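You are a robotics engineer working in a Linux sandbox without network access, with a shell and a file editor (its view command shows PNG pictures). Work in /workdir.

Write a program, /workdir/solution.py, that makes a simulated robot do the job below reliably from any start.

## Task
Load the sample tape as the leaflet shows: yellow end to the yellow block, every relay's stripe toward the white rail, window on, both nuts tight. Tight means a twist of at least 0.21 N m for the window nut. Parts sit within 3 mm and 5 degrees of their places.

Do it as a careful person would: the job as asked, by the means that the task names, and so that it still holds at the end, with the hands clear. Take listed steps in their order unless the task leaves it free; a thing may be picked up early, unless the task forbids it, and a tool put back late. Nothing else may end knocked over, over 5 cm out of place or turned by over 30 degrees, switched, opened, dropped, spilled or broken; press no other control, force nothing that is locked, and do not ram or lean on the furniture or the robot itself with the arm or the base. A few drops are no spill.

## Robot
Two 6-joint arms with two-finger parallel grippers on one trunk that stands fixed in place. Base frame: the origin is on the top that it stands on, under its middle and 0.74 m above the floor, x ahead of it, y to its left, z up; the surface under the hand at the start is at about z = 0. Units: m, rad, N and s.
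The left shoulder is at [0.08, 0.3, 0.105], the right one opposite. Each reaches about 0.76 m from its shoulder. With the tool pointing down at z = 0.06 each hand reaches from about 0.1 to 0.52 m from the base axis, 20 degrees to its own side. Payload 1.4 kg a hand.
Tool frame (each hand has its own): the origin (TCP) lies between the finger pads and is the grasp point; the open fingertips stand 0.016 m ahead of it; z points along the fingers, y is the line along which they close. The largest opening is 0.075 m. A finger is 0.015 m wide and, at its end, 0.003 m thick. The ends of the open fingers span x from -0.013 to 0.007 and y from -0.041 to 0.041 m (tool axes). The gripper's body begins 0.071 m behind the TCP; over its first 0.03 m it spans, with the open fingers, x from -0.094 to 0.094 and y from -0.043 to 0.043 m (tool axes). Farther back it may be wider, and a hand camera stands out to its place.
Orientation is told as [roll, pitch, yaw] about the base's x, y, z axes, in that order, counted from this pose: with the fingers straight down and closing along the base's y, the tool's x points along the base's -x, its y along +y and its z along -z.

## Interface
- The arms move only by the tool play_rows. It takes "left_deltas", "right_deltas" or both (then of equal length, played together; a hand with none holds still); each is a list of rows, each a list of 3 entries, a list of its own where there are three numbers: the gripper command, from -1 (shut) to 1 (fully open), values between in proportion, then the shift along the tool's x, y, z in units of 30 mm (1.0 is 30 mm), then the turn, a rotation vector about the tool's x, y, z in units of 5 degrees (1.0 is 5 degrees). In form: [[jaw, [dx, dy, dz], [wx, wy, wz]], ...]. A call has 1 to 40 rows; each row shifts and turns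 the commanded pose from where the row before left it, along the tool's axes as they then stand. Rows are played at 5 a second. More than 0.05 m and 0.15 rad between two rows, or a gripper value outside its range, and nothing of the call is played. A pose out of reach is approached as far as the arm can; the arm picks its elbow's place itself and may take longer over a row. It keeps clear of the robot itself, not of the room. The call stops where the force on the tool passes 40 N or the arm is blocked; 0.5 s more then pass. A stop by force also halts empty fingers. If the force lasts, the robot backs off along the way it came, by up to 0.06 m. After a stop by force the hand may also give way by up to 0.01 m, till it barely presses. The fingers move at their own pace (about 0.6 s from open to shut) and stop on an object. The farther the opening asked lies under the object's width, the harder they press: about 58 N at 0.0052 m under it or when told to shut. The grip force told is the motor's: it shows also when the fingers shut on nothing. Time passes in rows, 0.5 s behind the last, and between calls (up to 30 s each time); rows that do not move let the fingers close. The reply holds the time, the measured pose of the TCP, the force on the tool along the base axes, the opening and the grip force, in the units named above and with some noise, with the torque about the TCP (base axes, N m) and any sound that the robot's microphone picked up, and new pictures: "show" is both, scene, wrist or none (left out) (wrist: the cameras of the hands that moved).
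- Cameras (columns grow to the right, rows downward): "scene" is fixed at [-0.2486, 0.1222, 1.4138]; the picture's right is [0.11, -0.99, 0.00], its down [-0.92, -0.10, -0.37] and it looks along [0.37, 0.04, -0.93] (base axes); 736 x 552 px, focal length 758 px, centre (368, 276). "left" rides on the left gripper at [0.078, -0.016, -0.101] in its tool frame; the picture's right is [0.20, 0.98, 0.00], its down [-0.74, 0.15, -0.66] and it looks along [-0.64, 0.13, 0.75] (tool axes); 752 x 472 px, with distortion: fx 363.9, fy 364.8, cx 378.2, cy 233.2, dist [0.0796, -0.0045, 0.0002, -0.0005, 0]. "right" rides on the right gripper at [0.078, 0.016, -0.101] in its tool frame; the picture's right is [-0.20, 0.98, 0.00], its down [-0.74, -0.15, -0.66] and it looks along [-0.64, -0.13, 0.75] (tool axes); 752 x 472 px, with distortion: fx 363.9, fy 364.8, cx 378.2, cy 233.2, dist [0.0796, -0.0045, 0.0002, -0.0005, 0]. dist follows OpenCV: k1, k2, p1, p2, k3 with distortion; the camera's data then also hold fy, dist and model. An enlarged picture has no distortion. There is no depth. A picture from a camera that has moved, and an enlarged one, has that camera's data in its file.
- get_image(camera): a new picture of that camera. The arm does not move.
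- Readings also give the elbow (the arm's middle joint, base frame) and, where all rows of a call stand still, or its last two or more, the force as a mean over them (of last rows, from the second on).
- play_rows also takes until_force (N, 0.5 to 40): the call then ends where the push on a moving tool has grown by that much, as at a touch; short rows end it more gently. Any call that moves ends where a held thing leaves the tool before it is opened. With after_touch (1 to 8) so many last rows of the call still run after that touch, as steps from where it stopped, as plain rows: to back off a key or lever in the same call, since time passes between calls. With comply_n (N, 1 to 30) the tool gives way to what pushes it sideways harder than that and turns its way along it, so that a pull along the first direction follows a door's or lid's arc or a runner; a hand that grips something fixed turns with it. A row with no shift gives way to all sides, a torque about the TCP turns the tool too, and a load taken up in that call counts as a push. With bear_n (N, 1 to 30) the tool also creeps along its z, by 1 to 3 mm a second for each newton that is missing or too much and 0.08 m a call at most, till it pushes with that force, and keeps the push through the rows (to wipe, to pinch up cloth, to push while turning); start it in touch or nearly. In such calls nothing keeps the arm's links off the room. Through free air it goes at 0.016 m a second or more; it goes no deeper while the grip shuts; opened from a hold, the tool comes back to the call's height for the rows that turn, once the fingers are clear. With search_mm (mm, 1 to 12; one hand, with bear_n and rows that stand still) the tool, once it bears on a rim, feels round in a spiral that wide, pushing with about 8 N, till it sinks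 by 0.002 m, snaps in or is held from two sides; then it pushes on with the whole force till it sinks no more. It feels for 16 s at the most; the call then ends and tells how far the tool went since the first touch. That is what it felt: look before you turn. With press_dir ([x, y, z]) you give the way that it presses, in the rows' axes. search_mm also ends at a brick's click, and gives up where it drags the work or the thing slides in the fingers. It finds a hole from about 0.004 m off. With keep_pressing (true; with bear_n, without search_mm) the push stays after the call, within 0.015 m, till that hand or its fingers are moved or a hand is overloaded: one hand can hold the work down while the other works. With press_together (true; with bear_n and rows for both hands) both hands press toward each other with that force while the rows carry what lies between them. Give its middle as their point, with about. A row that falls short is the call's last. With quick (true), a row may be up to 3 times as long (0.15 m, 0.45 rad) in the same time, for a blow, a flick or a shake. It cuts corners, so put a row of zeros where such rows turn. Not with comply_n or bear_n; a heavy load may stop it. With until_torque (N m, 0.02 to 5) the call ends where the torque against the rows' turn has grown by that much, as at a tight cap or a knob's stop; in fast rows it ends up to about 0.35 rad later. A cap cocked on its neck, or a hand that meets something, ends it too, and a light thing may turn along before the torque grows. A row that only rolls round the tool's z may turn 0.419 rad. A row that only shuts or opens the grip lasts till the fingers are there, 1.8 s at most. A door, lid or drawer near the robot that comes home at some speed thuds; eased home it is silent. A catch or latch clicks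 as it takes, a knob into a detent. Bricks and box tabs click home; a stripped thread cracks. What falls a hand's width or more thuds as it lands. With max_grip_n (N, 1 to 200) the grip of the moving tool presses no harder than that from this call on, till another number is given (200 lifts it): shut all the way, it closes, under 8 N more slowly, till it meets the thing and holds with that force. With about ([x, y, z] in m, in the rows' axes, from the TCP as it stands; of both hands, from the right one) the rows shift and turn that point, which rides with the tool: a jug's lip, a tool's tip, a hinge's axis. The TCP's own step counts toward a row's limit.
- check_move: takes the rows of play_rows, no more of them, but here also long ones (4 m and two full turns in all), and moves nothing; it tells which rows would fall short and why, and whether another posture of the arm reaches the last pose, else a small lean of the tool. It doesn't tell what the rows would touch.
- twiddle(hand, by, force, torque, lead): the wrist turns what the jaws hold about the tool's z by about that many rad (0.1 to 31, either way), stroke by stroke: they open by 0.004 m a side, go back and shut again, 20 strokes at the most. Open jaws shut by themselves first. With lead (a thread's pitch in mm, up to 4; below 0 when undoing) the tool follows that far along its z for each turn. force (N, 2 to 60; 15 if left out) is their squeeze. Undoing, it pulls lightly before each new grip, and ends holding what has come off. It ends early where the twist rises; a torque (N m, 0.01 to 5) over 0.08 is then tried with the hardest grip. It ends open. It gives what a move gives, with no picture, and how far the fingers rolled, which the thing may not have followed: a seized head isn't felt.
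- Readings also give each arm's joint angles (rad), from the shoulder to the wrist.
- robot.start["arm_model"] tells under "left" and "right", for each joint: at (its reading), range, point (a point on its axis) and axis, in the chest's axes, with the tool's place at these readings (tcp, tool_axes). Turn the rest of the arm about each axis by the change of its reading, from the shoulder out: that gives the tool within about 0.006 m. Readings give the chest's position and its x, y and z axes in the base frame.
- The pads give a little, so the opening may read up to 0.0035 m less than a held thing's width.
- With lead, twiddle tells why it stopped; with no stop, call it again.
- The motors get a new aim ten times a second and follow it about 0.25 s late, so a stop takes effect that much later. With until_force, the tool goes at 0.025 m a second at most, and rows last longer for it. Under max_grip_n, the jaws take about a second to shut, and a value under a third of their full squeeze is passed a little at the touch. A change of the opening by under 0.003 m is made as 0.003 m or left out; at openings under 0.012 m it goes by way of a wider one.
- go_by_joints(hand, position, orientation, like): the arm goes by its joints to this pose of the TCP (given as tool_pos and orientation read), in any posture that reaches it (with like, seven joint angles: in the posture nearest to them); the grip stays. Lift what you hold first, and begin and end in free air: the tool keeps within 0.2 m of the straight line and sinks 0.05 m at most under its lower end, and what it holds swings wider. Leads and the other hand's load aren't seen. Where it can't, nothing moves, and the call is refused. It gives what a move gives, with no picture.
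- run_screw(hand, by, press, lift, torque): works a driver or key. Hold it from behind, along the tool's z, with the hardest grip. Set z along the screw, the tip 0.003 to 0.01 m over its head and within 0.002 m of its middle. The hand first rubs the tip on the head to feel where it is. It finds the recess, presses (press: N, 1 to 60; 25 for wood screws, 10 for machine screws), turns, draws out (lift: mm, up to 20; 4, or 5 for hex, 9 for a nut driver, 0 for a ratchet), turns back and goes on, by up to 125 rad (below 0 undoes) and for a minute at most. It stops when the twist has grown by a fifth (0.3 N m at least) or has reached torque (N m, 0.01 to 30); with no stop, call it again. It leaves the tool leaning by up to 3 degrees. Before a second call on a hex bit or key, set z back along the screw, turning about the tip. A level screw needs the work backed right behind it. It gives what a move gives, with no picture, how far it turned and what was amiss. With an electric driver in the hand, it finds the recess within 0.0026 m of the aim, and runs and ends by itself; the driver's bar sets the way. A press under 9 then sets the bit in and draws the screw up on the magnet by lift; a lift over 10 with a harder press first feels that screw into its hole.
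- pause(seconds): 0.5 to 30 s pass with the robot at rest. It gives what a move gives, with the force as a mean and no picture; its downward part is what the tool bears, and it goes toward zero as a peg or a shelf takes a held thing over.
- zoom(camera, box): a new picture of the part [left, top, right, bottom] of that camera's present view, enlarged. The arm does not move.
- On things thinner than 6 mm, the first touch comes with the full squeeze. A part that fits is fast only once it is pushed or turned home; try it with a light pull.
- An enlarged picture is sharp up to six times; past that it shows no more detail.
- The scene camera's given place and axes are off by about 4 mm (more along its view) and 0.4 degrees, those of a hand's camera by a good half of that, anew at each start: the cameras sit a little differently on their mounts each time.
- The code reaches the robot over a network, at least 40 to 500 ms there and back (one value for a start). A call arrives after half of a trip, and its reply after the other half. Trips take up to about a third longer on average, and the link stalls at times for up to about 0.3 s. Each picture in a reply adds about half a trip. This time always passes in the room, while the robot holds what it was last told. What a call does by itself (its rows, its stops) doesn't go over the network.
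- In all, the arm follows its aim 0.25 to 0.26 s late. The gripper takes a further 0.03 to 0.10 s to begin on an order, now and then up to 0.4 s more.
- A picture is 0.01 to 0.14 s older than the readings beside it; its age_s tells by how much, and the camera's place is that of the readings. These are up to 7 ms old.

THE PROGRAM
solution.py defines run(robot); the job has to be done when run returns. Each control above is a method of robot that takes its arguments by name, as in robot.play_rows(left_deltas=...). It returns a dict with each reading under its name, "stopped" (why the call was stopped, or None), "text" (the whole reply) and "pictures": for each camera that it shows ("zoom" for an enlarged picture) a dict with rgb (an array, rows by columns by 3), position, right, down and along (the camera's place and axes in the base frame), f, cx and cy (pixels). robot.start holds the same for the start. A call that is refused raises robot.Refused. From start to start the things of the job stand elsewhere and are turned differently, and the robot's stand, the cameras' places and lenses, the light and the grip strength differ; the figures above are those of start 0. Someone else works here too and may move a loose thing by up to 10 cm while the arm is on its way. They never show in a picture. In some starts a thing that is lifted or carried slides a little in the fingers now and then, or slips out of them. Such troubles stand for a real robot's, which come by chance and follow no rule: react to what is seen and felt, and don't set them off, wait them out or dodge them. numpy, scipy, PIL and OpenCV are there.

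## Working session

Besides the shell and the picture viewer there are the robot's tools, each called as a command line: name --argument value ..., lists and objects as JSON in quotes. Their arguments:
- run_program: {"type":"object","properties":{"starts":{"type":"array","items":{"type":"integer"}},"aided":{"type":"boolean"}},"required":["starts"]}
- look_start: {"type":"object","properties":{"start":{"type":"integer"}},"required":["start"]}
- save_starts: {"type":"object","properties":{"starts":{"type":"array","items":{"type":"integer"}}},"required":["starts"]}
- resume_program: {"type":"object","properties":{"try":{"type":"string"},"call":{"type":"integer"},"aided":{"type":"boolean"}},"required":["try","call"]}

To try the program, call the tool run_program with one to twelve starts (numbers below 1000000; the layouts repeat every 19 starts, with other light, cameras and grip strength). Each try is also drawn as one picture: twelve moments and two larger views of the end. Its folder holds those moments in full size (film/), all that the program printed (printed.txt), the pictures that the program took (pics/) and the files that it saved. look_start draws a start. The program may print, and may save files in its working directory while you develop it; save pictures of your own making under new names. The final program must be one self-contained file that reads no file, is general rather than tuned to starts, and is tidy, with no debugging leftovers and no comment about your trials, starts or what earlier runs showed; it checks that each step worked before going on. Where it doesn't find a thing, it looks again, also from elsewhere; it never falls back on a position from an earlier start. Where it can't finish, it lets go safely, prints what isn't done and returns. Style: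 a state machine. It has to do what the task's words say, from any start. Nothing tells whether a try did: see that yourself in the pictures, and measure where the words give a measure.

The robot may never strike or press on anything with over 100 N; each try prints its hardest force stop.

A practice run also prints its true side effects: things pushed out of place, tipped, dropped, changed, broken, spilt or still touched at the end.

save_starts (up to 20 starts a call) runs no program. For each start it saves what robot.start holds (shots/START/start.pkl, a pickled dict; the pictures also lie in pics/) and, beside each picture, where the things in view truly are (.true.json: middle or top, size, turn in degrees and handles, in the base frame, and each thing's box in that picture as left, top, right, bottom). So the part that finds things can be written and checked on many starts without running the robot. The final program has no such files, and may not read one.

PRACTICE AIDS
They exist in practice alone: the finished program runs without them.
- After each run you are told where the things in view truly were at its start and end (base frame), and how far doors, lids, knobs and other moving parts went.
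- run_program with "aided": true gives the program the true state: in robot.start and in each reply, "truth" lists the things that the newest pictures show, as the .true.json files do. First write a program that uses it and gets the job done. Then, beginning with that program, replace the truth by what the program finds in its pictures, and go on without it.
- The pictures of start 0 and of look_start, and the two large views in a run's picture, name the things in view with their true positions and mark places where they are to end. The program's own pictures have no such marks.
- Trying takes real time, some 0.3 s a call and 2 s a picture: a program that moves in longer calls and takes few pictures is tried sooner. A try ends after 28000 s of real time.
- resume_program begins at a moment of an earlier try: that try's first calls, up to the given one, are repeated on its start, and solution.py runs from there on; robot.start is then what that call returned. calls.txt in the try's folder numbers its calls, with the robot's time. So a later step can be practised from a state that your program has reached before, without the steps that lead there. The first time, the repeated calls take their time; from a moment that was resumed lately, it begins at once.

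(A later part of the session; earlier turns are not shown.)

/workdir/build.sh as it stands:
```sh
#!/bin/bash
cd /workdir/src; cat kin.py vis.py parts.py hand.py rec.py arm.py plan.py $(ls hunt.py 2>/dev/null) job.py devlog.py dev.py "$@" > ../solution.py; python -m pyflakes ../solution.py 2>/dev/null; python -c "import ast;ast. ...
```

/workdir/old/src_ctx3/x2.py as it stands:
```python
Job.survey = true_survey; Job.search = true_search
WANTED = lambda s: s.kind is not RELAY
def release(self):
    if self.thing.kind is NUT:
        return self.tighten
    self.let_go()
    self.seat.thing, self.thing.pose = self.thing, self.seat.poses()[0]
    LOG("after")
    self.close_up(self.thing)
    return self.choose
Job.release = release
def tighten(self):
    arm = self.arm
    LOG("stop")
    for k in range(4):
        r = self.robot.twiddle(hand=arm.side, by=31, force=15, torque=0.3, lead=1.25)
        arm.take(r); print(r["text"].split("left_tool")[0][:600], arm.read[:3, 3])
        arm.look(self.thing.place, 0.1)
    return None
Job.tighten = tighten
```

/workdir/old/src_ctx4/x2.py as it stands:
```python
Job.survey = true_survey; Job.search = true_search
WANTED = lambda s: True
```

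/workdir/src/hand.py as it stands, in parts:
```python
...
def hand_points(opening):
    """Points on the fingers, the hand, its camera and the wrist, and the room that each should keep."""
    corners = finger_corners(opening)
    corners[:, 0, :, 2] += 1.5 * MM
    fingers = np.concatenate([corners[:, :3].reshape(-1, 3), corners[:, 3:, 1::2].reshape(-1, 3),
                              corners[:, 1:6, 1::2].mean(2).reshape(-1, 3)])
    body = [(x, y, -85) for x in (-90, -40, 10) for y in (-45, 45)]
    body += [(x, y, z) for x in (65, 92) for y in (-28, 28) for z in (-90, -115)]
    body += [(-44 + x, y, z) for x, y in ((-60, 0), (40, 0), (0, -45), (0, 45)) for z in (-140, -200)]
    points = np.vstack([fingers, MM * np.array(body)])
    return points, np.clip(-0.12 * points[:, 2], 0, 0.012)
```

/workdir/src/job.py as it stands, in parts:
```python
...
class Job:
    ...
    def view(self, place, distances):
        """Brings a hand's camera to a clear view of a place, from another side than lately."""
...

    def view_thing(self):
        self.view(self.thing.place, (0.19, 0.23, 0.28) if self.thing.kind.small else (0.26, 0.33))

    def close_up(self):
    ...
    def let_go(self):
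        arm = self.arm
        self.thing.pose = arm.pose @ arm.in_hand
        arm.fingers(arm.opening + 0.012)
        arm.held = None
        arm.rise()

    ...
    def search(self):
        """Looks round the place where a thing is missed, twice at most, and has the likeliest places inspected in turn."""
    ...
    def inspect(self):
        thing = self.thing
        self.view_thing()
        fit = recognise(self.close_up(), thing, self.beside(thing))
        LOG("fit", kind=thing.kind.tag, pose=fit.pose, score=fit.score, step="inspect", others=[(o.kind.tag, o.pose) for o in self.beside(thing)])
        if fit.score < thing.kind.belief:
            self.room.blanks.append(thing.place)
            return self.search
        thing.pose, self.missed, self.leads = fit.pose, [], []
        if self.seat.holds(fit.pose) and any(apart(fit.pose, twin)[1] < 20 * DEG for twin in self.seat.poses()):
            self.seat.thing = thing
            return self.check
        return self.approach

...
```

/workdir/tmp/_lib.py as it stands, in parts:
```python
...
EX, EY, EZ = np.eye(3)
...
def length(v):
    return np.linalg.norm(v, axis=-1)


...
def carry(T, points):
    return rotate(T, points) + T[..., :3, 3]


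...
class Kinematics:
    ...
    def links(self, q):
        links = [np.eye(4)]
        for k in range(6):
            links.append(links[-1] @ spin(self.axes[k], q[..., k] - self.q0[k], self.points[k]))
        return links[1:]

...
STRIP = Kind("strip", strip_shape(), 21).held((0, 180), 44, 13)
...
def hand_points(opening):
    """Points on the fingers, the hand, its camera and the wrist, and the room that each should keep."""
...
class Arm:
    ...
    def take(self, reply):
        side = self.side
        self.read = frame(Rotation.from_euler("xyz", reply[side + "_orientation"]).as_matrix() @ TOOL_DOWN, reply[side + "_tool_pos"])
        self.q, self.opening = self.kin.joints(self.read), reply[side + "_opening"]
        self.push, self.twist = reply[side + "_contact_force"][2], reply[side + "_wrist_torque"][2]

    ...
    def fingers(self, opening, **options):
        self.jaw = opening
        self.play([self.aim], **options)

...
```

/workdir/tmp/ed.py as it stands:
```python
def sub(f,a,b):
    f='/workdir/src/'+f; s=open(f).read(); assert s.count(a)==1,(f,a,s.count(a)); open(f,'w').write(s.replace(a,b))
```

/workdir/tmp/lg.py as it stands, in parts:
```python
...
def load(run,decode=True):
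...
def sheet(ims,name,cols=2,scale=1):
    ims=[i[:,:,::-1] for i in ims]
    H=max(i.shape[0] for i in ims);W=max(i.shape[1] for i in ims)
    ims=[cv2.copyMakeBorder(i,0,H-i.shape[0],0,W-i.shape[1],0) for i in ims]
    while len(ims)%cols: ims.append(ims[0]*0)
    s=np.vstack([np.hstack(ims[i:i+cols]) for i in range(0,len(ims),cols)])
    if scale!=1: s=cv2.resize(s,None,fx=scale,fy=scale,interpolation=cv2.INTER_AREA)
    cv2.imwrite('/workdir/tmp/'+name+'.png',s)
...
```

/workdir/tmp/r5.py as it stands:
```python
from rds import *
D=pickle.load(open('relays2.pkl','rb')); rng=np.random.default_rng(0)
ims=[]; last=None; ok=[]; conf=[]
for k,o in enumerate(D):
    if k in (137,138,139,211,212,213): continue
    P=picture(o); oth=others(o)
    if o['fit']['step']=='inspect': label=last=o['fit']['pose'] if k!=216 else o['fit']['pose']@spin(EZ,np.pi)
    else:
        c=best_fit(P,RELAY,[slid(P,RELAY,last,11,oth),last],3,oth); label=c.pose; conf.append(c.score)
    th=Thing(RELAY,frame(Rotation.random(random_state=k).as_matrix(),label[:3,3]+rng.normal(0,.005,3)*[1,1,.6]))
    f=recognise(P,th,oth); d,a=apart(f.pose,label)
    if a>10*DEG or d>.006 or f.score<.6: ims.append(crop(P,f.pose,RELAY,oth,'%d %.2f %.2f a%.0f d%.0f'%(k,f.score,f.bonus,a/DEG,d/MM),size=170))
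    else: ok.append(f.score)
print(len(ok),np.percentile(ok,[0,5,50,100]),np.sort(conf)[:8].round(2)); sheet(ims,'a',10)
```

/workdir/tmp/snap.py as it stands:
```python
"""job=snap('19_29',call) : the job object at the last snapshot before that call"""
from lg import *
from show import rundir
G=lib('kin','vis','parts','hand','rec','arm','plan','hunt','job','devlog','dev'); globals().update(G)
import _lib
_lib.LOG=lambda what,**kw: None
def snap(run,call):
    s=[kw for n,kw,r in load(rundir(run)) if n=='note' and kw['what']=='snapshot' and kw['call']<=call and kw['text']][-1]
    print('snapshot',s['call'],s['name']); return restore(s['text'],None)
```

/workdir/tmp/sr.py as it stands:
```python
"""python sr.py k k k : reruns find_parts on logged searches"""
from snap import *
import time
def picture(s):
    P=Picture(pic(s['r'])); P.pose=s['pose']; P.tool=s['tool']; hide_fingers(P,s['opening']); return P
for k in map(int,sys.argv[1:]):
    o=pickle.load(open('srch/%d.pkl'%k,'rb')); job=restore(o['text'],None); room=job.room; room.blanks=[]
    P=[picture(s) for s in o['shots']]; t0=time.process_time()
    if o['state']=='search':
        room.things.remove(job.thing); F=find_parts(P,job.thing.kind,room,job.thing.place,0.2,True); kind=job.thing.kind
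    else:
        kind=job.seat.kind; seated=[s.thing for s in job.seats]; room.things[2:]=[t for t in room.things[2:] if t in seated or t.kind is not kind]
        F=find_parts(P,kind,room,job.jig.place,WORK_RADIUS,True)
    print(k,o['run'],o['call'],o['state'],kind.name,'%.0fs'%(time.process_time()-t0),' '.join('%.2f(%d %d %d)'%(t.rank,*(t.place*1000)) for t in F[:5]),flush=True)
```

View /workdir/tmp/a.png

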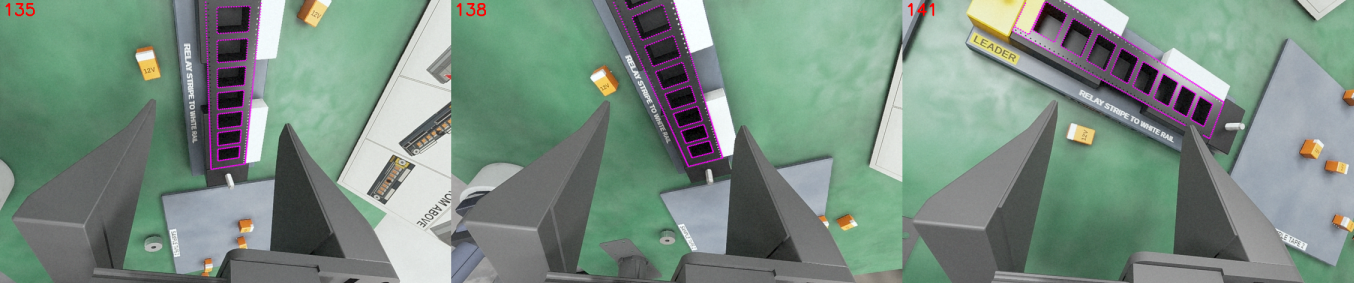

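```bash
cd /workdir/tmp && cat > b1.py <<'E'
from snap import *
import re
np.set_printoptions(precision=3,suppress=True)
job=snap('20_44',142); arms={a.side:a for a in job.arms}
near=[]
for run in sorted(glob.glob('../runs/01[6-9]_*')+glob.glob('../runs/020_*')):
    n=0
    for nm,kw,r in load(run):
        if nm=='note': continue
        if nm!='start': n+=1
        if 'left_tool_pos' not in r: continue
        for s,a in arms.items():
            if s+'_deltas' not in kw: continue
            a.take(r); L=a.kin.links(a.q); W=carry(L[5],a.kin.wrist0); J4=carry(L[3],a.kin.points[3])
            H=carry(a.read,hand_points(a.opening)[0]); k=np.argmin(length(H[:,:2]))
            row=(run[8:],n,s,'wrist',W,round(length(W[:2]),3),'J4',J4,round(length(J4[:2]),3),'hand',round(length(H[k,:2]),3),H[k])
            if 'would meet' in r['text']: print('MEET',*row,re.search(r'\(row.*?\)',r['text']).group(0))
            else: near.append((min(length(W[:2]),length(J4[:2])),row))
for d,row in sorted(near,key=lambda x:x[0])[:8]: print(*row)
E
python b1.py
```

```text
snapshot 142 recover
MEET 019_start20 860 right wrist [-0.045  0.1    0.213] 0.109 J4 [-0.042  0.087  0.286] 0.097 hand 0.067 [-0.017  0.064  0.186] (row 25: the arm would meet the robot's body; short by 0.008 m and 0.105 rad)
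MEET 019_start20 936 right wrist [-0.043  0.096  0.211] 0.105 J4 [-0.041  0.085  0.284] 0.095 hand 0.062 [-0.011  0.061  0.189] (row 4: the arm would meet the robot's body; short by 0.022 m and 0.087 rad)
MEET 019_start20 941 right wrist [-0.041  0.091  0.22 ] 0.099 J4 [-0.037  0.075  0.292] 0.084 hand 0.059 [-0.046  0.038  0.238] (row 3: the arm would meet the robot's body; short by 0.004 m and 0.035 rad)
MEET 020_start44 142 left wrist [ 0.025  0.098  0.208] 0.101 J4 [ 0.023  0.089  0.282] 0.092 hand 0.058 [ 0.013  0.057  0.245] (row 3: the arm would meet the robot's body; short by 0.011 m and 0.0 rad)
MEET 020_start46 432 right wrist [ 0.052 -0.148  0.242] 0.157 J4 [ 0.052 -0.145  0.315] 0.154 hand 0.097 [ 0.034 -0.091  0.14 ] (row 34: the arm would meet the robot's body; short by 0.01 m and 0.017 rad)
MEET 020_start46 438 right wrist [ 0.029 -0.122  0.232] 0.125 J4 [ 0.027 -0.112  0.306] 0.115 hand 0.076 [ 0.035 -0.068  0.144] (row 3: the arm would meet the robot's body; short by 0.015 m and 0.07 rad)
MEET 020_start46 517 right wrist [ 0.054 -0.149  0.241] 0.159 J4 [ 0.054 -0.146  0.315] 0.155 hand 0.099 [ 0.035 -0.093  0.14 ] (row 35: the arm would meet the robot's body; short by 0.008 m and 0.0 rad)
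MEET 020_start46 523 right wrist [ 0.182 -0.222  0.223] 0.287 J4 [ 0.192 -0.216  0.296] 0.289 hand 0.136 [ 0.072 -0.115  0.186] (row 32: the arm would meet the robot's body; short by 0.009 m and 0.017 rad)
MEET 020_start46 529 right wrist [ 0.007 -0.117  0.226] 0.117 J4 [ 0.002 -0.101  0.299] 0.101 hand 0.07 [ 0.015 -0.068  0.135] (row 29: the arm would meet the robot's body; short by 0.011 m and 0.017 rad)
MEET 020_start46 535 right wrist [ 0.064 -0.156  0.246] 0.169 J4 [ 0.064 -0.156  0.32 ] 0.168 hand 0.107 [ 0.019 -0.105  0.168] (row 8: the arm would meet the robot's body; short by 0.007 m and 0.122 rad)
MEET 020_start46 592 right wrist [ 0.044 -0.106  0.222] 0.115 J4 [ 0.042 -0.087  0.294] 0.097 hand 0.055 [ 0.    -0.055  0.238] (row 9: the arm would meet the robot's body; short by 0.008 m and 0.105 rad)
MEET 020_start46 598 right wrist [ 0.066 -0.136  0.24 ] 0.152 J4 [ 0.066 -0.132  0.314] 0.148 hand 0.093 [ 0.044 -0.082  0.138] (row 3: the arm would meet the robot's body; short by 0.016 m and 0.035 rad)
MEET 020_start46 604 right wrist [ 0.181 -0.222  0.222] 0.286 J4 [ 0.191 -0.215  0.295] 0.287 hand 0.134 [ 0.069 -0.115  0.185] (row 31: the arm would meet the robot's body; short by 0.007 m and 0.017 rad)
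MEET 020_start46 610 right wrist [ 0.052 -0.148  0.242] 0.156 J4 [ 0.052 -0.144  0.316] 0.153 hand 0.097 [ 0.035 -0.09   0.141] (row 28: the arm would meet the robot's body; short by 0.01 m and 0.0 rad)
MEET 020_start46 667 right wrist [ 0.055 -0.147  0.241] 0.157 J4 [ 0.055 -0.143  0.315] 0.153 hand 0.098 [ 0.037 -0.091  0.139] (row 29: the arm would meet the robot's body; short by 0.006 m and 0.0 rad)
MEET 020_start46 673 right wrist [ 0.026 -0.123  0.231] 0.125 J4 [ 0.024 -0.111  0.304] 0.113 hand 0.077 [ 0.033 -0.07   0.142] (row 3: the arm would meet the robot's body; short by 0.014 m and 0.07 rad)
MEET 020_start46 679 right wrist [ 0.11  -0.157  0.246] 0.192 J4 [ 0.11  -0.156  0.32 ] 0.191 hand 0.115 [ 0.069 -0.092  0.158] (row 3: the arm would meet the robot's body; short by 0.021 m and 0.07 rad)
MEET 020_start46 685 right wrist [ 0.182 -0.222  0.224] 0.287 J4 [ 0.193 -0.215  0.297] 0.289 hand 0.135 [ 0.071 -0.115  0.186] (row 31: the arm would meet the robot's body; short by 0.007 m and 0.017 rad)
MEET 020_start46 741 right wrist [ 0.054 -0.146  0.242] 0.156 J4 [ 0.054 -0.143  0.316] 0.153 hand 0.097 [ 0.037 -0.089  0.141] (row 28: the arm would meet the robot's body; short by 0.01 m and 0.0 rad)
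MEET 020_start46 747 right wrist [ 0.002 -0.126  0.227] 0.126 J4 [-0.002 -0.113  0.299] 0.113 hand 0.079 [-0.007 -0.078  0.135] (row 9: the arm would meet the robot's body; short by 0.007 m and 0.122 rad)
MEET 020_start46 753 right wrist [ 0.181 -0.221  0.223] 0.285 J4 [ 0.191 -0.214  0.296] 0.287 hand 0.134 [ 0.071 -0.113  0.186] (row 32: the arm would meet the robot's body; short by 0.008 m and 0.017 rad)
MEET 020_start46 759 right wrist [ 0.052 -0.147  0.241] 0.156 J4 [ 0.052 -0.143  0.315] 0.152 hand 0.097 [ 0.04  -0.089  0.156] (row 32: the arm would meet the robot's body; short by 0.007 m and 0.0 rad)
MEET 020_start46 816 right wrist [ 0.04  -0.107  0.222] 0.114 J4 [ 0.038 -0.088  0.294] 0.096 hand 0.058 [-0.006 -0.058  0.237] (row 9: the arm would meet the robot's body; short by 0.006 m and 0.07 rad)
MEET 020_start46 822 right wrist [ 0.051 -0.148  0.242] 0.157 J4 [ 0.051 -0.145  0.316] 0.154 hand 0.097 [ 0.033 -0.091  0.141] (row 28: the arm would meet the robot's body; short by 0.012 m and 0.017 rad)
019_start26 123 left wrist [ 0.069 -0.026  0.22 ] 0.074 J4 [ 0.069 -0.018  0.293] 0.071 hand 0.027 [ 0.026  0.007  0.236]
019_start26 125 left wrist [ 0.073 -0.022  0.204] 0.076 J4 [ 0.072 -0.013  0.278] 0.073 hand 0.032 [ 0.03   0.011  0.22 ]
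019_start20 866 right wrist [-0.029  0.086  0.259] 0.09 J4 [-0.025  0.069  0.331] 0.074 hand 0.05 [-0.038  0.033  0.276]
019_start20 864 right wrist [-0.029  0.086  0.259] 0.091 J4 [-0.025  0.069  0.331] 0.074 hand 0.051 [-0.038  0.033  0.276]
019_start20 939 right wrist [-0.028  0.087  0.252] 0.091 J4 [-0.025  0.07   0.324] 0.074 hand 0.05 [-0.037  0.034  0.269]
019_start20 869 right wrist [-0.022  0.092  0.251] 0.095 J4 [-0.018  0.073  0.322] 0.075 hand 0.05 [-0.032  0.039  0.266]
019_start20 867 right wrist [-0.022  0.092  0.251] 0.095 J4 [-0.018  0.073  0.322] 0.075 hand 0.05 [-0.032  0.039  0.266]
019_start26 126 left wrist [ 0.076 -0.02   0.193] 0.078 J4 [ 0.075 -0.01   0.266] 0.076 hand 0.035 [ 0.033  0.013  0.208]
```

```bash
cd /workdir/tmp && python show.py 19_26 108 128 | cut -c1-140; grep -A12 "^def body_shape" ../runs/019_start26/solution.py; python - <<'E'
from lg import *
ims=[cv2.imread(f'/workdir/shots/{i}/pics/000_scene.png')[:,:,::-1] for i in (7,6,8,1)]
sheet(ims,'a',2,.9)
E
```

```text
108 236s step off[-0.5 -0.0 -2.0|0.0 0.0 0.1] push=0.40
109 237s step off[-0.5 0.4 -0.3|0.0 0.0 0.1] push=1.90
109 237s miss off[0.7 0.7 0.4|0.5 -0.5 -0.0]
111 239s  check
113 241s  JIG (256 244 -0 y-83 t0) score=0.65 wide
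114 241s  STRIP (256 243 16 y-83 t0) score=0.86 check off[0.7 0.0 -0.2|-0.3 0.0 0.2] right_way=False
116 244s  JIG (256 242 -0 y-83 t1) score=0.77 wide
117 244s  STRIP (256 242 15 y-83 t1) score=0.94 check off[0.3 0.0 -0.5|0.1 -0.1 0.2] right_way=False
119 252s  JIG (258 245 0 y-83 t0) score=0.73 wide
120 252s  STRIP (258 245 16 y-82 t0) score=0.90 check off[0.1 0.0 -0.6|0.0 0.2 0.2] right_way=True
120 252s  choose
120 252s  inspect
122 255s  RELAY (185 18 17 y136 t21) score=0.92 inspect
122 255s  approach
122 255s plan left choice=(0, 1, 0) cost=0.44 rest=None
124 263s  RELAY (185 18 17 y136 t21) score=0.83 approach
124 263s  grasp
126 265s step off[3.7 0.3 -8.6|0.0 0.0 -0.1] push=0.80
127 266s step off[1.2 0.5 -3.1|0.0 0.0 -0.1] push=1.00
128 267s step off[-0.2 -0.4 0.5|0.0 0.0 -0.1] push=0.20
def body_shape():
    """The trunk and the feet of the arms."""
    s = Shape(50)
    s.lathe(0, 0, [(53, 0), (53, 55)], (1, 1))
    s.lathe(0, 0, [(28, 0), (28, 900)], (1, 1))
    for side in (-1, 1):
        s.lathe(60, 300 * side, [(50, 0), (50, 80), (82, 81), (82, 380)], (1, 0, 0, 1))
    return s.finish()


PITCHES = wrap(np.arange(24) * 15 * DEG)
TIP = MM * np.array([0.8, 0, 16])
FACES = np.array([np.eye(4), spin(EY, np.pi / 2), spin(EY, -np.pi / 2), spin(EX, np.pi / 2), spin(EX, -np.pi / 2), spin(EX, np.pi)])
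```

View /workdir/tmp/a.png

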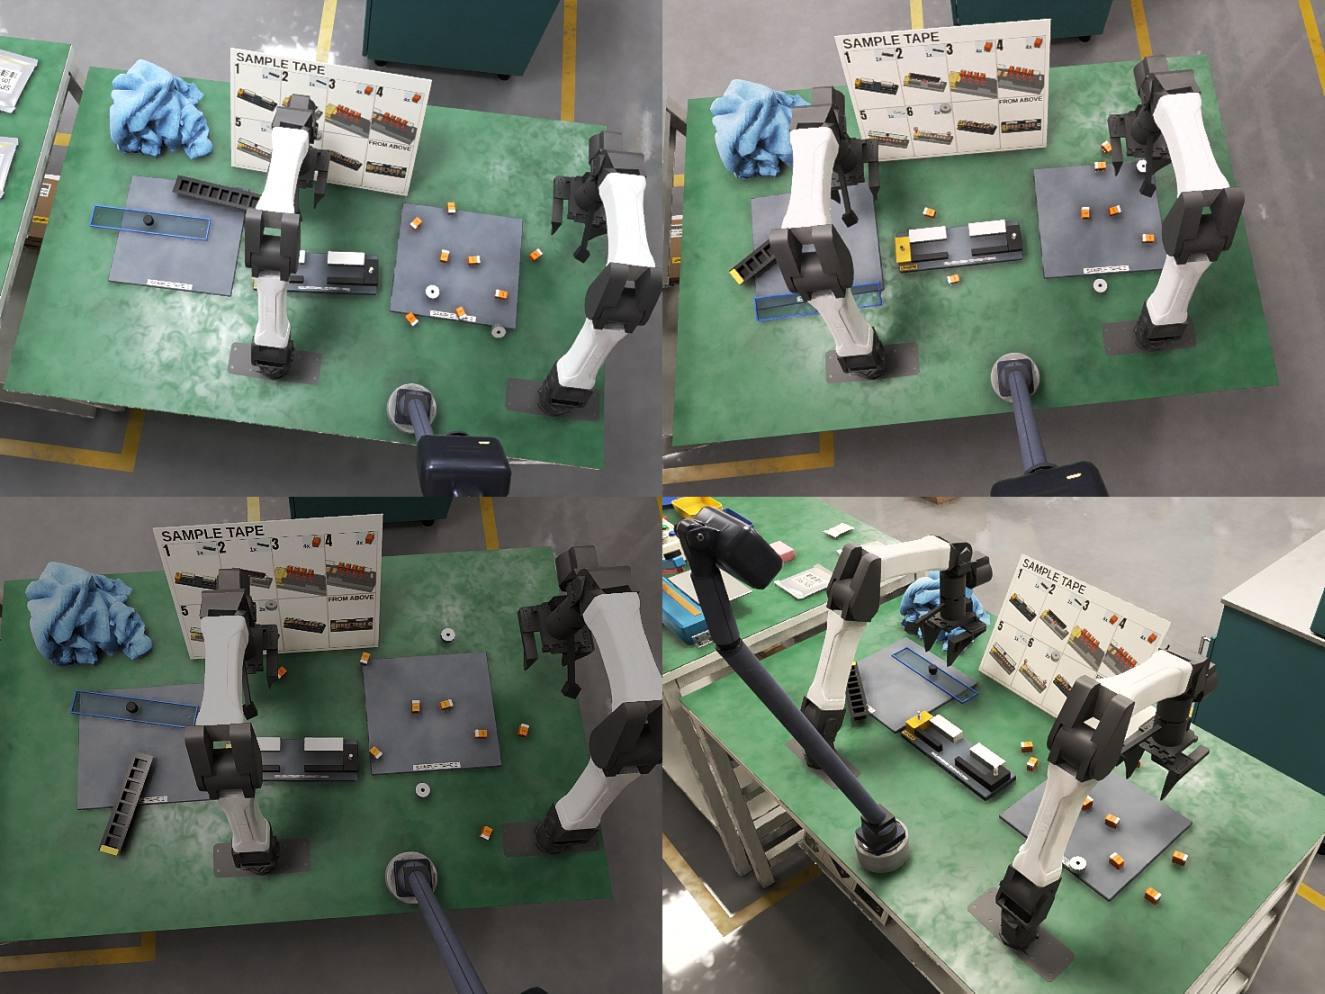

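```bash
cd /workdir/tmp && cat > e3.py <<'E'
from ed import sub
sub('hand.py',"np.clip(-0.12 * points[:, 2], 0, 0.012)","np.interp(-points[:, 2], (0, 0.05, 0.085), (0, 0.006, 0.018))")
sub('job.py',"""        self.view(self.thing.place, (0.19, 0.23, 0.28) if self.thing.kind.small else (0.26, 0.33))
""","""        thing = self.thing
        self.view(carry(thing.pose, -0.05 * EX * (thing.kind is STRIP)), (0.19, 0.23, 0.28) if thing.kind.small else (0.26, 0.33))
""")
sub('job.py',"""    def view_thing(self):
""","""    def view_thing(self):
        \"\"\"Brings a camera to the thing in hand; of the strip, the yellow end has to be in view.\"\"\"
""")
sub('job.py',"        arm.fingers(arm.opening + 0.012)\n","        arm.fingers(arm.opening + 0.009)\n")
E
python e3.py; (python p1.py > p1.txt 2>&1 & python r5.py > r5.txt 2>&1; wait); cat p1.txt r5.txt
```

```text
0 Sl0(0.1) Rl0(0.4) Rl-15(0.5) Rl-30(0.6) Rl-30(0.9) Rl-15(0.4) Rl-30(0.6) Rr0>l0(0.3) Rr0>l0(0.3) Wl-15(0.2) Nl0(0.3) Nr0>l0(0.2) 9s
1 Sl-15>r-15(0.2) Rl0(0.5) Rl0(0.7) Rr-15(0.5) Rr-15(0.4) Rr-15(0.5) Rr-15(0.3) Rr-15(0.3) - Wl-15(0.2) Nr0>l0(0.2) - 5s
2 Sl15(0.9) Rl0(0.4) Rr-90>l-60>l0(0.3) Rr-30(0.7) Rr-30(0.6) Rr-30(0.8) Rr-60>l0(0.3) Rr-15(0.4) Rr-15(0.3) Wl-15(0.2) Nl0(0.5) Nr0(0.3) 8s
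3 Sl-15>l0(0.1) Rl0(0.3) Rl-15(0.7) Rl-15(0.4) Rr-15(0.5) Rr-15(0.7) Rr-15(0.3) Rr0(1.0) - Wl0(0.1) Nl0(0.5) Nr0(0.5) 1s
4 Sl0(0.2) Rl0(0.3) Rl0(0.5) Rl-15(0.3) Rl-15(0.4) Rl-15(0.3) Rl-30(0.6) Rr0>l0(0.3) Rr0>l-15(0.3) Wl-15(0.2) Nr-15>l0(0.2) Nr-30>l0(0.2) 13s
5 Sl0(0.2) Rl0(0.3) Rl0(0.3) Rr-15>l0(0.3) Rl-15(0.3) Rl-15(0.5) Rr0>l0(0.3) Rr0>l0(0.3) Rr-15>l0(0.3) Wl-15(0.2) Nr0>l0(0.2) Nr30>l0(0.2) 16s
6 Sl0(0.2) Rl0(0.3) Rl0(0.3) Rr-15(0.6) Rr-15(0.7) Rr-15(0.4) Rr-15(0.4) Rr-15(0.4) - Wl-15(0.2) Nr0>l0(0.2) Nr0(0.3) 5s
7 Sl-15(0.2) Rl0(0.6) Rl15(0.4) Rl-15(0.4) Rr-15>l0(0.3) Rl0(0.4) Rl-15(0.5) Rr0>l0(0.3) Rr-30(0.7) Wl-15(0.2) Nl0(0.2) Nr-30>l0(0.2) 10s
8 Sl0(0.1) Rl-15(0.5) Rl-15>l0(0.3) Rl0(0.3) Rl-15(0.4) Rl-15(0.7) Rr30>l0(0.3) Rr0>l0(0.3) Rr-15(0.5) Wl-15(0.2) Nl0(0.2) Nr-15>l0(0.2) 11s
9 Sl15(0.6) Rl0(0.3) Rl0(0.4) Rr-120>l-60>l-15(0.4) Rl-15(0.4) Rr-30>l0(0.3) Rr-15(0.4) Rr-15(0.7) Rr-15(0.4) Wl0(0.2) Nr0>l0(0.3) Nr0(0.3) 12s
10 Sr0(0.2) Rr-15(0.3) Rr-15(0.3) Rr-60>r-15(0.3) Rr0(0.3) Rr0(0.3) Rr15(0.8) Rr-15(0.3) Rr0(0.3) Wl-15(0.3) Nr0(0.3) Nr0(0.2) 3s
11 Sl0(0.2) Rl15(1.1) Rl0(0.3) Rl0(0.4) Rl-15(0.3) Rl-15(0.4) Rr-60>l0(0.3) Rr0>l0(0.3) Rr-30(0.8) Wl-15(0.2) Nr-30>l0(0.2) Nr-30>l0(0.2) 10s
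12 Sl0(0.1) Rl0(0.3) Rl-15(0.4) Rl-15(0.4) Rr-30(0.7) Rr-45>l0(0.3) Rr-15(0.5) Rr-15(0.6) Rr-15(0.4) Wl-15(0.2) Nl0(0.5) Nr0(1.2) 3s
13 Sl15(0.4) Rl0(0.4) Rl-15(0.9) Rl-15(0.5) Rl-15(0.4) Rr-30>l0(0.3) Rl-30(0.6) Rr0>l0(0.3) - Wl-15(0.2) Nl0(0.3) Nr0>l0(0.2) 7s
14 Sl0(0.1) Rl0(0.4) Rl-15(0.3) Rr-30(0.7) Rr-30(0.7) Rr-30(0.8) Rr-15(0.6) Rr-15(0.5) - Wl-15(0.2) Nr-15>l0(0.2) Nr0(1.1) 3s
15 Sl0(0.5) Rl0(0.7) Rl45>l0(0.3) Rr-15(0.3) Rr-15(0.3) Rr-15(0.3) Rr-15(0.4) Rr0(0.4) Rr0(0.3) Wl-15(0.2) Nr0>l0(0.2) Nr0(0.2) 4s
16 Sl15(1.1) Rr-60>l0(0.3) Rr-15(0.6) Rr-15(0.4) Rr-15(0.6) Rr-15(0.3) Rr-15(0.4) Rr-15(0.5) - Wl-15(0.1) Nr0>l0(0.2) Nr-15>r0(0.2) 7s
17 Sl0(0.1) Rl-15(0.3) Rl-15(0.4) Rl-15(1.2) Rr-30(0.7) Rr0>l0(0.3) Rr-15(0.4) Rr-15(0.4) Rr-15(0.5) Wl-15(0.2) Nr-30>l0(0.2) Nr-30>l0(0.2) 7s
18 Sl0(0.1) Rl0(0.3) Rl0(0.3) Rl-15(0.4) Rl0(0.4) Rl-30(0.6) Rr-30>l0(0.3) Rr0>l-15(0.3) Rr-60>l0(0.3) Wl-15(0.2) Nr-15>l0(0.2) Nr-15>l0(0.2) 9s
198 [0.64941676 0.7222421  0.80058656 0.89914559] [0.   0.   0.65 0.66 0.66 0.67 0.67 0.68]
```

View /workdir/tmp/a.png

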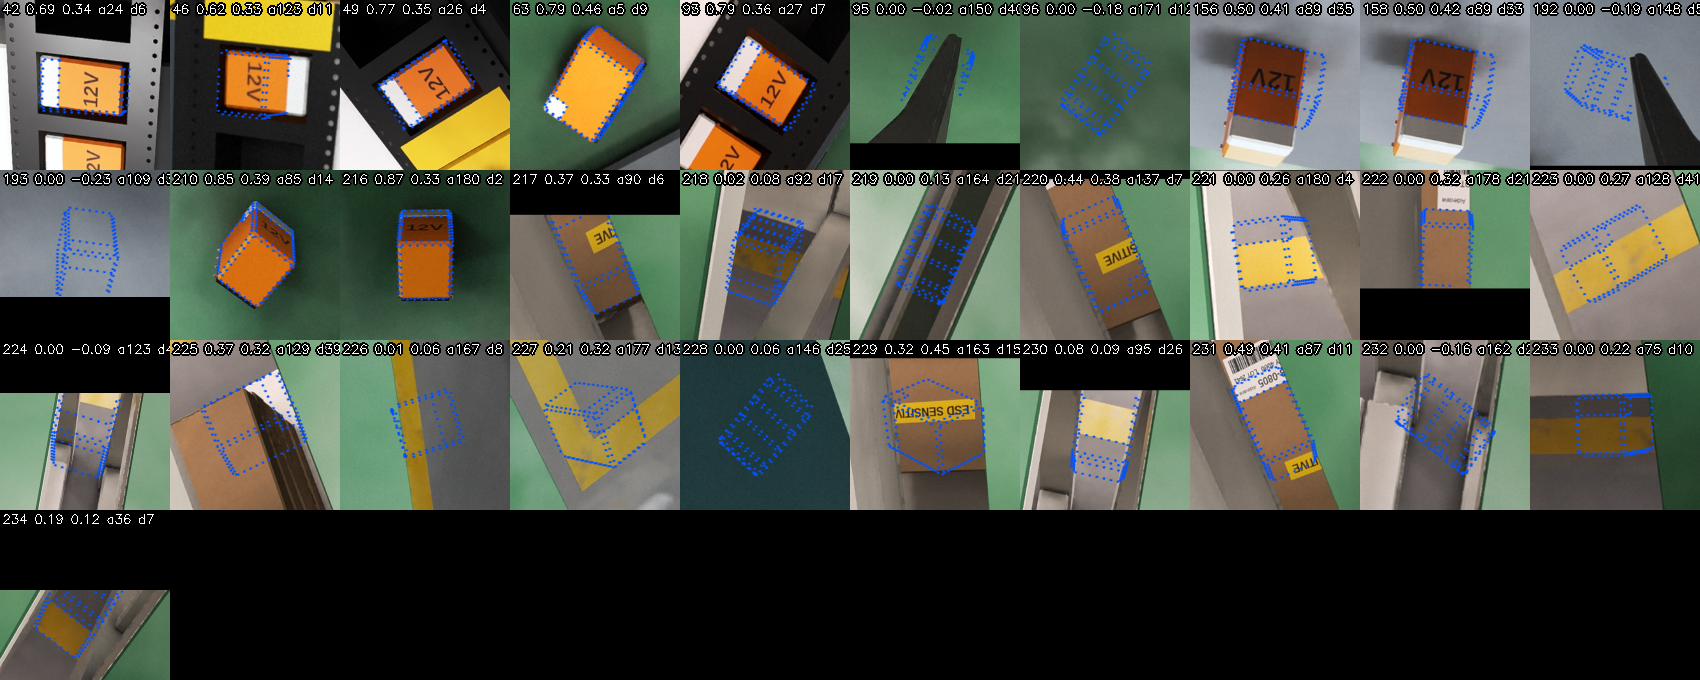

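```bash
cd /workdir && ./build.sh x2.py
cd tmp && cat fake.py | head -30
```

```text
"""Crude stand-in for the robot (no physics, black pictures) to catch crashes."""
from lg import *
class Fake:
    Refused=type('Refused',(Exception,),{})
    def __init__(s,G,i):
        s.G=G; s.start=pickle.load(open(f'/workdir/shots/{i}/start.pkl','rb')); s.start['truth']=truth(i); s.n=0; s.rows=0
        from scipy.spatial.transform import Rotation as R; s.R=R
        s.T={a:G['frame'](R.from_euler('xyz',s.start[a+'_orientation']).as_matrix()@G['TOOL_DOWN'],s.start[a+'_tool_pos']) for a in('left','right')}
        s.M={a:G['inverse'](s.T[a])@G['camera_pose'](s.start['pictures'][a]) for a in s.T}; s.o={a:.075 for a in s.T}
    def reply(s):
        r=dict(stopped=None,text='',time=s.rows*.2+s.n*.7); s.n+=1
        for a,T in s.T.items(): r[a+'_tool_pos']=T[:3,3].tolist(); r[a+'_orientation']=s.R.from_matrix(T[:3,:3]@s.G['TOOL_DOWN']).as_euler('xyz').tolist(); r[a+'_opening']=s.o[a]
        return r
    def play_rows(s,**kw):
        for a in s.T:
            for j,d,w in kw.get(a+'_deltas',[]):
                d=np.array(d)*.03; w=np.radians(w)*5; assert np.linalg.norm(d)<=.05 and np.linalg.norm(w)<=.15,(d,w)
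                s.T[a]=s.T[a]@s.G['untwist'](np.r_[d,w]); s.o[a]=(j+1)*.0375; s.rows+=1
        return s.reply()
    def go_by_joints(s,**kw): return s.reply()
    def zoom(s,camera,box):
        C=s.T[camera]@s.M[camera]; k=752/(box[2]-box[0])
        return dict(pictures=dict(zoom=dict(rgb=np.zeros((472,752,3),np.uint8),position=C[:3,3],right=C[:3,0],down=C[:3,1],along=C[:3,2],f=370*k,cx=(378-box[0])*k,cy=(233-box[1])*k)))
```

run_program --starts '[21,23,24,25,27,28]'

```text
start 21: the program ran to its end; ended at 1343 s after 833 calls; force stops 0; side effects: none; picture: runs/022_start21/film.png
truly, at the start (base frame, m): tape jig middle [0.29, 0.13, 0.029], turned -90.0 degrees; carrier strip middle [0.173, 0.416, 0.011], turned -81.0 degrees; relay middle [0.205, 0.115, 0.009], turned 68.0 degrees; relay middle [0.553, -0.238, 0.009], turned -26.0 degrees; relay middle [0.192, -0.248, 0.008], turned 40.0 degrees; relay middle [0.285, -0.279, 0.017], turned -6.0 degrees; relay middle [0.21, -0.018, 0.008], turned 85.0 degrees; relay middle [0.355, -0.147, 0.017], turned -96.0 degrees; relay middle [0.355, -0.213, 0.017], turned -168.0 degrees; relay middle [0.407, -0.305, 0.017], turned -134.0 degrees; jig window middle [0.389, 0.445, 0.021], turned -87.0 degrees; window nut middle [0.14, -0.135, 0.009], turned -60.0 degrees; window nut middle [0.297, -0.156, 0.017], turned -46.0 degrees; relay kit board middle [0.345, -0.18, 0.004], turned -90.0 degrees; window kit board middle [0.324, 0.465, 0.004], turned -77.0 degrees; leaflet middle [0.596, 0.118, 0.133], turned -90.0 degrees
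truly, at the end (base frame, m): tape jig middle [0.29, 0.13, 0.029], turned -90.0 degrees; carrier strip middle [0.29, 0.13, 0.027], turned -90.0 degrees; relay middle [0.29, 0.214, 0.027], turned -91.0 degrees; relay middle [0.289, 0.046, 0.027], turned -89.0 degrees; relay middle [0.289, 0.094, 0.027], turned -91.0 degrees; relay middle [0.29, 0.191, 0.027], turned -89.0 degrees; relay middle [0.289, 0.166, 0.027], turned -89.0 degrees; relay middle [0.289, 0.07, 0.027], turned -90.0 degrees; jig window middle [0.29, 0.13, 0.05], turned -90.0 degrees; window nut middle [0.29, 0.008, 0.051], turned 46.0 degrees; window nut middle [0.29, 0.252, 0.051], turned -5.0 degrees; window kit board middle [0.324, 0.465, 0.004], turned -77.0 degrees; relay kit board middle [0.345, -0.18, 0.004], turned -90.0 degrees; anti-static t-shirt middle [0.602, 0.573, 0.044], its own corners (two of the hem, then the upper outer ends) [[0.508, 0.564, 0.004], [0.613, 0.592, 0.002], [0.521, 0.443, 0.012], [0.532, 0.632, 0.001]], the middle of its top edge [0.712, 0.54, 0.005], 12% lying open; leaflet middle [0.596, 0.118, 0.133], turned -90.0 degrees
The tape is loaded, the window is on and both nuts are tight.

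start 23: the program ran to its end; ended at 1776 s after 1071 calls; force stops 0; side effects: none; picture: runs/022_start23/film.png
truly, at the start (base frame, m): tape jig middle [0.29, 0.23, 0.029], turned -90.0 degrees; carrier strip middle [0.172, 0.461, 0.019], turned 164.0 degrees; relay middle [0.077, 0.05, 0.009], turned -128.0 degrees; relay middle [0.229, -0.106, 0.017], turned -108.0 degrees; relay middle [0.246, -0.043, 0.017], turned -180.0 degrees; relay middle [0.285, -0.179, 0.017], turned -6.0 degrees; relay middle [0.404, 0.331, 0.009], turned -21.0 degrees; relay middle [0.355, -0.047, 0.017], turned -96.0 degrees; relay middle [0.355, -0.113, 0.017], turned -168.0 degrees; relay middle [0.386, -0.208, 0.017], turned 59.0 degrees; jig window middle [0.399, 0.575, 0.021], turned -105.0 degrees; window nut middle [0.406, -0.087, 0.017], turned -147.0 degrees; window nut middle [0.59, -0.088, 0.009], turned 102.0 degrees; leaflet middle [0.601, 0.22, 0.133], turned -94.0 degrees; relay kit board middle [0.345, -0.08, 0.004], turned -90.0 degrees; window kit board middle [0.308, 0.559, 0.004], turned -96.0 degrees
truly, at the end (base frame, m): tape jig middle [0.29, 0.23, 0.029], turned -90.0 degrees; carrier strip middle [0.29, 0.231, 0.027], turned -90.0 degrees; relay middle [0.29, 0.267, 0.027], turned -90.0 degrees; relay middle [0.29, 0.219, 0.027], turned -91.0 degrees; relay middle [0.29, 0.29, 0.027], turned -90.0 degrees; relay middle [0.29, 0.171, 0.027], turned -90.0 degrees; relay middle [0.29, 0.315, 0.027], turned -90.0 degrees; relay middle [0.289, 0.243, 0.027], turned -89.0 degrees; relay middle [0.29, 0.195, 0.027], turned -90.0 degrees; relay middle [0.289, 0.147, 0.027], turned -89.0 degrees; jig window middle [0.29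, 0.231, 0.05], turned -90.0 degrees; window nut middle [0.29, 0.352, 0.051], turned -8.0 degrees; window nut middle [0.631, -0.118, 0.009], turned 101.0 degrees; window kit board middle [0.308, 0.559, 0.004], turned -96.0 degrees; leaflet middle [0.601, 0.22, 0.133], turned -94.0 degrees; relay kit board middle [0.345, -0.08, 0.004], turned -90.0 degrees
Trying again after this: relay 6 does not go into its place
Trying again after this: no hand can take the nut
Trying again after this: no hand can take the nut
Trying again after this: no hand can take the nut
Trying again after this: no hand can take the nut
Trying again after this: no hand can take the nut
Trying again after this: no hand can take the nut
Trying again after this: no hand can take the nut
Trying again after this: no hand can take the nut
Trying again after this: no hand can take the nut
Trying again after this: no hand can take the nut
Trying again after this: no hand can take the nut
Trying again after this: no hand can take the nut
Trying again after this: no hand can take the nut
Trying again after this: no hand can take the nut
Trying again after this: no hand can take the nut
Trying again after this: no hand can take the nut
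Trying again after this: no hand can take the nut
Trying again after this: no hand can take the nut
Trying again after this: no hand can take the nut
Trying again after this: no hand can take the nut
Trying again after this: no hand can take the nut
Trying again after this: no hand can take the nut
Trying again after this: no hand can take the nut
Trying again after this: no hand can take the nut
Trying again after this: no hand can take the nut
Trying again after this: no hand can take the nut
Not done: the nut at the black block.

start 24: the program ran to its end; ended at 1296 s after 843 calls; force stops 0; side effects: none; picture: runs/022_start24/film.png
truly, at the start (base frame, m): tape jig middle [0.28, 0.239, 0.029], turned -91.0 degrees; carrier strip middle [0.281, 0.516, 0.019], turned -107.0 degrees; relay middle [0.25, 0.059, 0.017], turned -93.0 degrees; relay middle [0.175, -0.208, 0.013], turned 73.0 degrees; relay middle [0.493, -0.209, 0.009], turned -26.0 degrees; relay middle [0.259, -0.178, 0.017], turned -9.0 degrees; relay middle [0.379, 0.18, 0.009], turned -95.0 degrees; relay middle [0.337, -0.05, 0.017], turned -99.0 degrees; relay middle [0.333, -0.116, 0.017], turned -171.0 degrees; relay middle [0.467, -0.034, 0.014], turned -54.0 degrees; jig window middle [0.424, 0.59, 0.021], turned -105.0 degrees; window nut middle [0.407, -0.236, 0.013], turned 159.0 degrees; window nut middle [0.335, -0.171, 0.017], turned -43.0 degrees; leaflet middle [0.604, 0.244, 0.133], turned -90.0 degrees; relay kit board middle [0.325, -0.083, 0.004], turned -93.0 degrees; window kit board middle [0.346, 0.542, 0.004], turned -91.0 degrees
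truly, at the end (base frame, m): tape jig middle [0.28, 0.239, 0.029], turned -91.0 degrees; carrier strip middle [0.28, 0.239, 0.027], turned -91.0 degrees; relay middle [0.281, 0.298, 0.027], turned -91.0 degrees; relay middle [0.279, 0.179, 0.027], turned -89.0 degrees; relay middle [0.278, 0.155, 0.027], turned -91.0 degrees; relay middle [0.279, 0.202, 0.027], turned -90.0 degrees; relay middle [0.281, 0.322, 0.027], turned -91.0 degrees; relay middle [0.281, 0.274, 0.027], turned -91.0 degrees; relay middle [0.28, 0.227, 0.027], turned -92.0 degrees; relay middle [0.28, 0.251, 0.027], turned -88.0 degrees; jig window middle [0.279, 0.239, 0.05], turned -91.0 degrees; window nut middle [0.278, 0.117, 0.051], turned -36.0 degrees; window nut middle [0.281, 0.361, 0.051], turned -87.0 degrees; window kit board middle [0.346, 0.542, 0.004], turned -91.0 degrees; leaflet middle [0.604, 0.244, 0.133], turned -90.0 degrees; relay kit board middle [0.325, -0.083, 0.004], turned -93.0 degrees
Trying again after this: right arm: stopped in row 3 (right hand): the held thing left the tool; the commanded pose is now the measured one
The tape is loaded, the window is on and both nuts are tight.

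start 25: the program ran to its end; ended at 1122 s after 723 calls; force stops 0; side effects: none; picture: runs/022_start25/film.png
truly, at the start (base frame, m): tape jig middle [0.296, 0.093, 0.029], turned -89.0 degrees; carrier strip middle [0.33, 0.499, 0.019], turned -53.0 degrees; relay middle [0.381, 0.154, 0.009], turned -24.0 degrees; relay middle [0.453, -0.247, 0.017], turned -3.0 degrees; relay middle [0.501, -0.272, 0.009], turned -60.0 degrees; relay middle [0.271, -0.328, 0.017], turned -7.0 degrees; relay middle [0.222, 0.112, 0.009], turned 9.0 degrees; relay middle [0.344, -0.197, 0.017], turned -97.0 degrees; relay middle [0.342, -0.263, 0.017], turned -169.0 degrees; relay middle [0.264, -0.413, 0.009], turned -5.0 degrees; jig window middle [0.2, 0.41, 0.019], turned -88.0 degrees; window nut middle [0.441, -0.344, 0.017], turned 40.0 degrees; window nut middle [0.176, -0.207, 0.009], turned -101.0 degrees; relay kit board middle [0.333, -0.23, 0.004], turned -91.0 degrees; window kit board middle [0.335, 0.414, 0.004], turned -86.0 degrees; leaflet middle [0.615, 0.078, 0.133], turned -90.0 degrees
truly, at the end (base frame, m): tape jig middle [0.296, 0.093, 0.029], turned -89.0 degrees; carrier strip middle [0.296, 0.093, 0.027], turned -89.0 degrees; relay middle [0.295, 0.153, 0.027], turned -89.0 degrees; relay middle [0.296, 0.081, 0.027], turned -89.0 degrees; relay middle [0.296, 0.057, 0.027], turned -89.0 degrees; relay middle [0.297, 0.033, 0.027], turned -91.0 degrees; relay middle [0.294, 0.177, 0.027], turned -89.0 degrees; relay middle [0.295, 0.128, 0.027], turned -90.0 degrees; relay middle [0.296, 0.105, 0.027], turned -89.0 degrees; relay middle [0.297, 0.008, 0.027], turned -89.0 degrees; jig window middle [0.295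, 0.093, 0.05], turned 91.0 degrees; window nut middle [0.298, -0.029, 0.051], turned -122.0 degrees; window nut middle [0.294, 0.215, 0.051], turned -84.0 degrees; window kit board middle [0.336, 0.414, 0.004], turned -86.0 degrees; relay kit board middle [0.333, -0.23, 0.004], turned -91.0 degrees; anti-static t-shirt middle [0.602, 0.523, 0.044], its own corners (two of the hem, then the upper outer ends) [[0.508, 0.514, 0.004], [0.613, 0.542, 0.002], [0.521, 0.393, 0.012], [0.532, 0.582, 0.001]], the middle of its top edge [0.712, 0.49, 0.005], 12% lying open
The tape is loaded, the window is on and both nuts are tight.

start 27: the program ran to its end; ended at 1278 s after 806 calls; force stops 0; side effects: none; picture: runs/022_start27/film.png
truly, at the start (base frame, m): tape jig middle [0.259, 0.224, 0.029], turned -94.0 degrees; carrier strip middle [0.19, 0.57, 0.019], turned -19.0 degrees; relay middle [0.26, 0.048, 0.017], turned 131.0 degrees; relay middle [0.288, -0.274, 0.009], turned -113.0 degrees; relay middle [0.077, -0.166, 0.009], turned 58.0 degrees; relay middle [0.285, -0.179, 0.017], turned -6.0 degrees; relay middle [0.454, 0.24, 0.009], turned 43.0 degrees; relay middle [0.355, -0.047, 0.017], turned -96.0 degrees; relay middle [0.355, -0.113, 0.017], turned -168.0 degrees; relay middle [0.472, 0.053, 0.017], turned 67.0 degrees; jig window middle [0.394, 0.562, 0.021], turned -102.0 degrees; window nut middle [0.517, -0.137, 0.009], turned -30.0 degrees; window nut middle [0.174, -0.043, 0.009], turned -118.0 degrees; leaflet middle [0.6, 0.23, 0.133], turned -90.0 degrees; relay kit board middle [0.345, -0.08, 0.004], turned -90.0 degrees; window kit board middle [0.315, 0.543, 0.004], turned -90.0 degrees
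truly, at the end (base frame, m): tape jig middle [0.259, 0.224, 0.029], turned -94.0 degrees; carrier strip middle [0.259, 0.224, 0.027], turned -94.0 degrees; relay middle [0.264, 0.308, 0.027], turned -94.0 degrees; relay middle [0.252, 0.139, 0.027], turned -94.0 degrees; relay middle [0.254, 0.164, 0.027], turned -93.0 degrees; relay middle [0.256, 0.188, 0.027], turned -94.0 degrees; relay middle [0.263, 0.284, 0.027], turned -94.0 degrees; relay middle [0.26, 0.236, 0.027], turned -94.0 degrees; relay middle [0.258, 0.212, 0.027], turned -92.0 degrees; relay middle [0.261, 0.259, 0.027], turned -94.0 degrees; jig window middle [0.259, 0.224, 0.05], turned -94.0 degrees; window nut middle [0.25, 0.103, 0.051], turned -20.0 degrees; window nut middle [0.267, 0.346, 0.051], turned 15.0 degrees; window kit board middle [0.315, 0.543, 0.004], turned -90.0 degrees; leaflet middle [0.6, 0.23, 0.133], turned -90.0 degrees; relay kit board middle [0.345, -0.08, 0.004], turned -90.0 degrees
Trying again after this: right arm: out of reach
The tape is loaded, the window is on and both nuts are tight.

start 28: the program ran to its end; ended at 1064 s after 512 calls; force stops 0; side effects: none; picture: runs/022_start28/film.png
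truly, at the start (base frame, m): tape jig middle [0.219, 0.177, 0.029], turned -96.0 degrees; carrier strip middle [0.189, 0.5, 0.019], turned -111.0 degrees; relay middle [0.317, 0.184, 0.009], turned 25.0 degrees; relay middle [0.383, -0.255, 0.017], turned 92.0 degrees; relay middle [0.447, -0.049, 0.008], turned 41.0 degrees; relay middle [0.235, -0.229, 0.017], turned -6.0 degrees; relay middle [0.262, 0.005, 0.017], turned -72.0 degrees; relay middle [0.305, -0.097, 0.017], turned -96.0 degrees; relay middle [0.305, -0.163, 0.017], turned -168.0 degrees; relay middle [0.48, -0.105, 0.009], turned -66.0 degrees; jig window middle [0.343, 0.496, 0.021], turned -91.0 degrees; window nut middle [0.283, -0.217, 0.017], turned -101.0 degrees; window nut middle [0.349, -0.299, 0.009], turned 166.0 degrees; leaflet middle [0.55, 0.18, 0.133], turned -90.0 degrees; relay kit board middle [0.295, -0.13, 0.004], turned -90.0 degrees; window kit board middle [0.303, 0.496, 0.004], turned -91.0 degrees
truly, at the end (base frame, m): tape jig middle [0.219, 0.177, 0.029], turned -96.0 degrees; carrier strip middle [0.218, 0.176, 0.027], turned -96.0 degrees; relay middle [0.227, 0.259, 0.027], turned -96.0 degrees; relay middle [0.383, -0.255, 0.017], turned 92.0 degrees; relay middle [0.447, -0.049, 0.008], turned 41.0 degrees; relay middle [0.235, -0.229, 0.017], turned -6.0 degrees; relay middle [0.225, 0.235, 0.027], turned -94.0 degrees; relay middle [0.305, -0.097, 0.017], turned -96.0 degrees; relay middle [0.305, -0.163, 0.017], turned -168.0 degrees; relay middle [0.48, -0.105, 0.009], turned -66.0 degrees; jig window middle [0.343, 0.496, 0.021], turned -91.0 degrees; window nut middle [0.283, -0.217, 0.017], turned -101.0 degrees; window nut middle [0.349, -0.299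, 0.009], turned 166.0 degrees; window kit board middle [0.303, 0.496, 0.004], turned -91.0 degrees; relay kit board middle [0.295, -0.13, 0.004], turned -90.0 degrees; leaflet middle [0.55, 0.18, 0.133], turned -90.0 degrees
Trying again after this: right arm: out of reach
Trying again after this: right arm: out of reach
Trying again after this: right arm: out of reach
Trying again after this: right arm: out of reach
Trying again after this: right arm: out of reach
Trying again after this: right arm: out of reach
Trying again after this: right arm: out of reach
Trying again after this: right arm: out of reach
Trying again after this: right arm: out of reach
Trying again after this: right arm: out of reach
Trying again after this: right arm: out of reach
Trying again after this: right arm: out of reach
Trying again after this: no hand can take the relay
Trying again after this: no hand can take the relay
Trying again after this: right arm: out of reach
Trying again after this: right arm: out of reach
Not done: relay 3, relay 4, relay 5, relay 6, relay 7, relay 8, the window, the nut at the yellow block, the nut at the black block.
```

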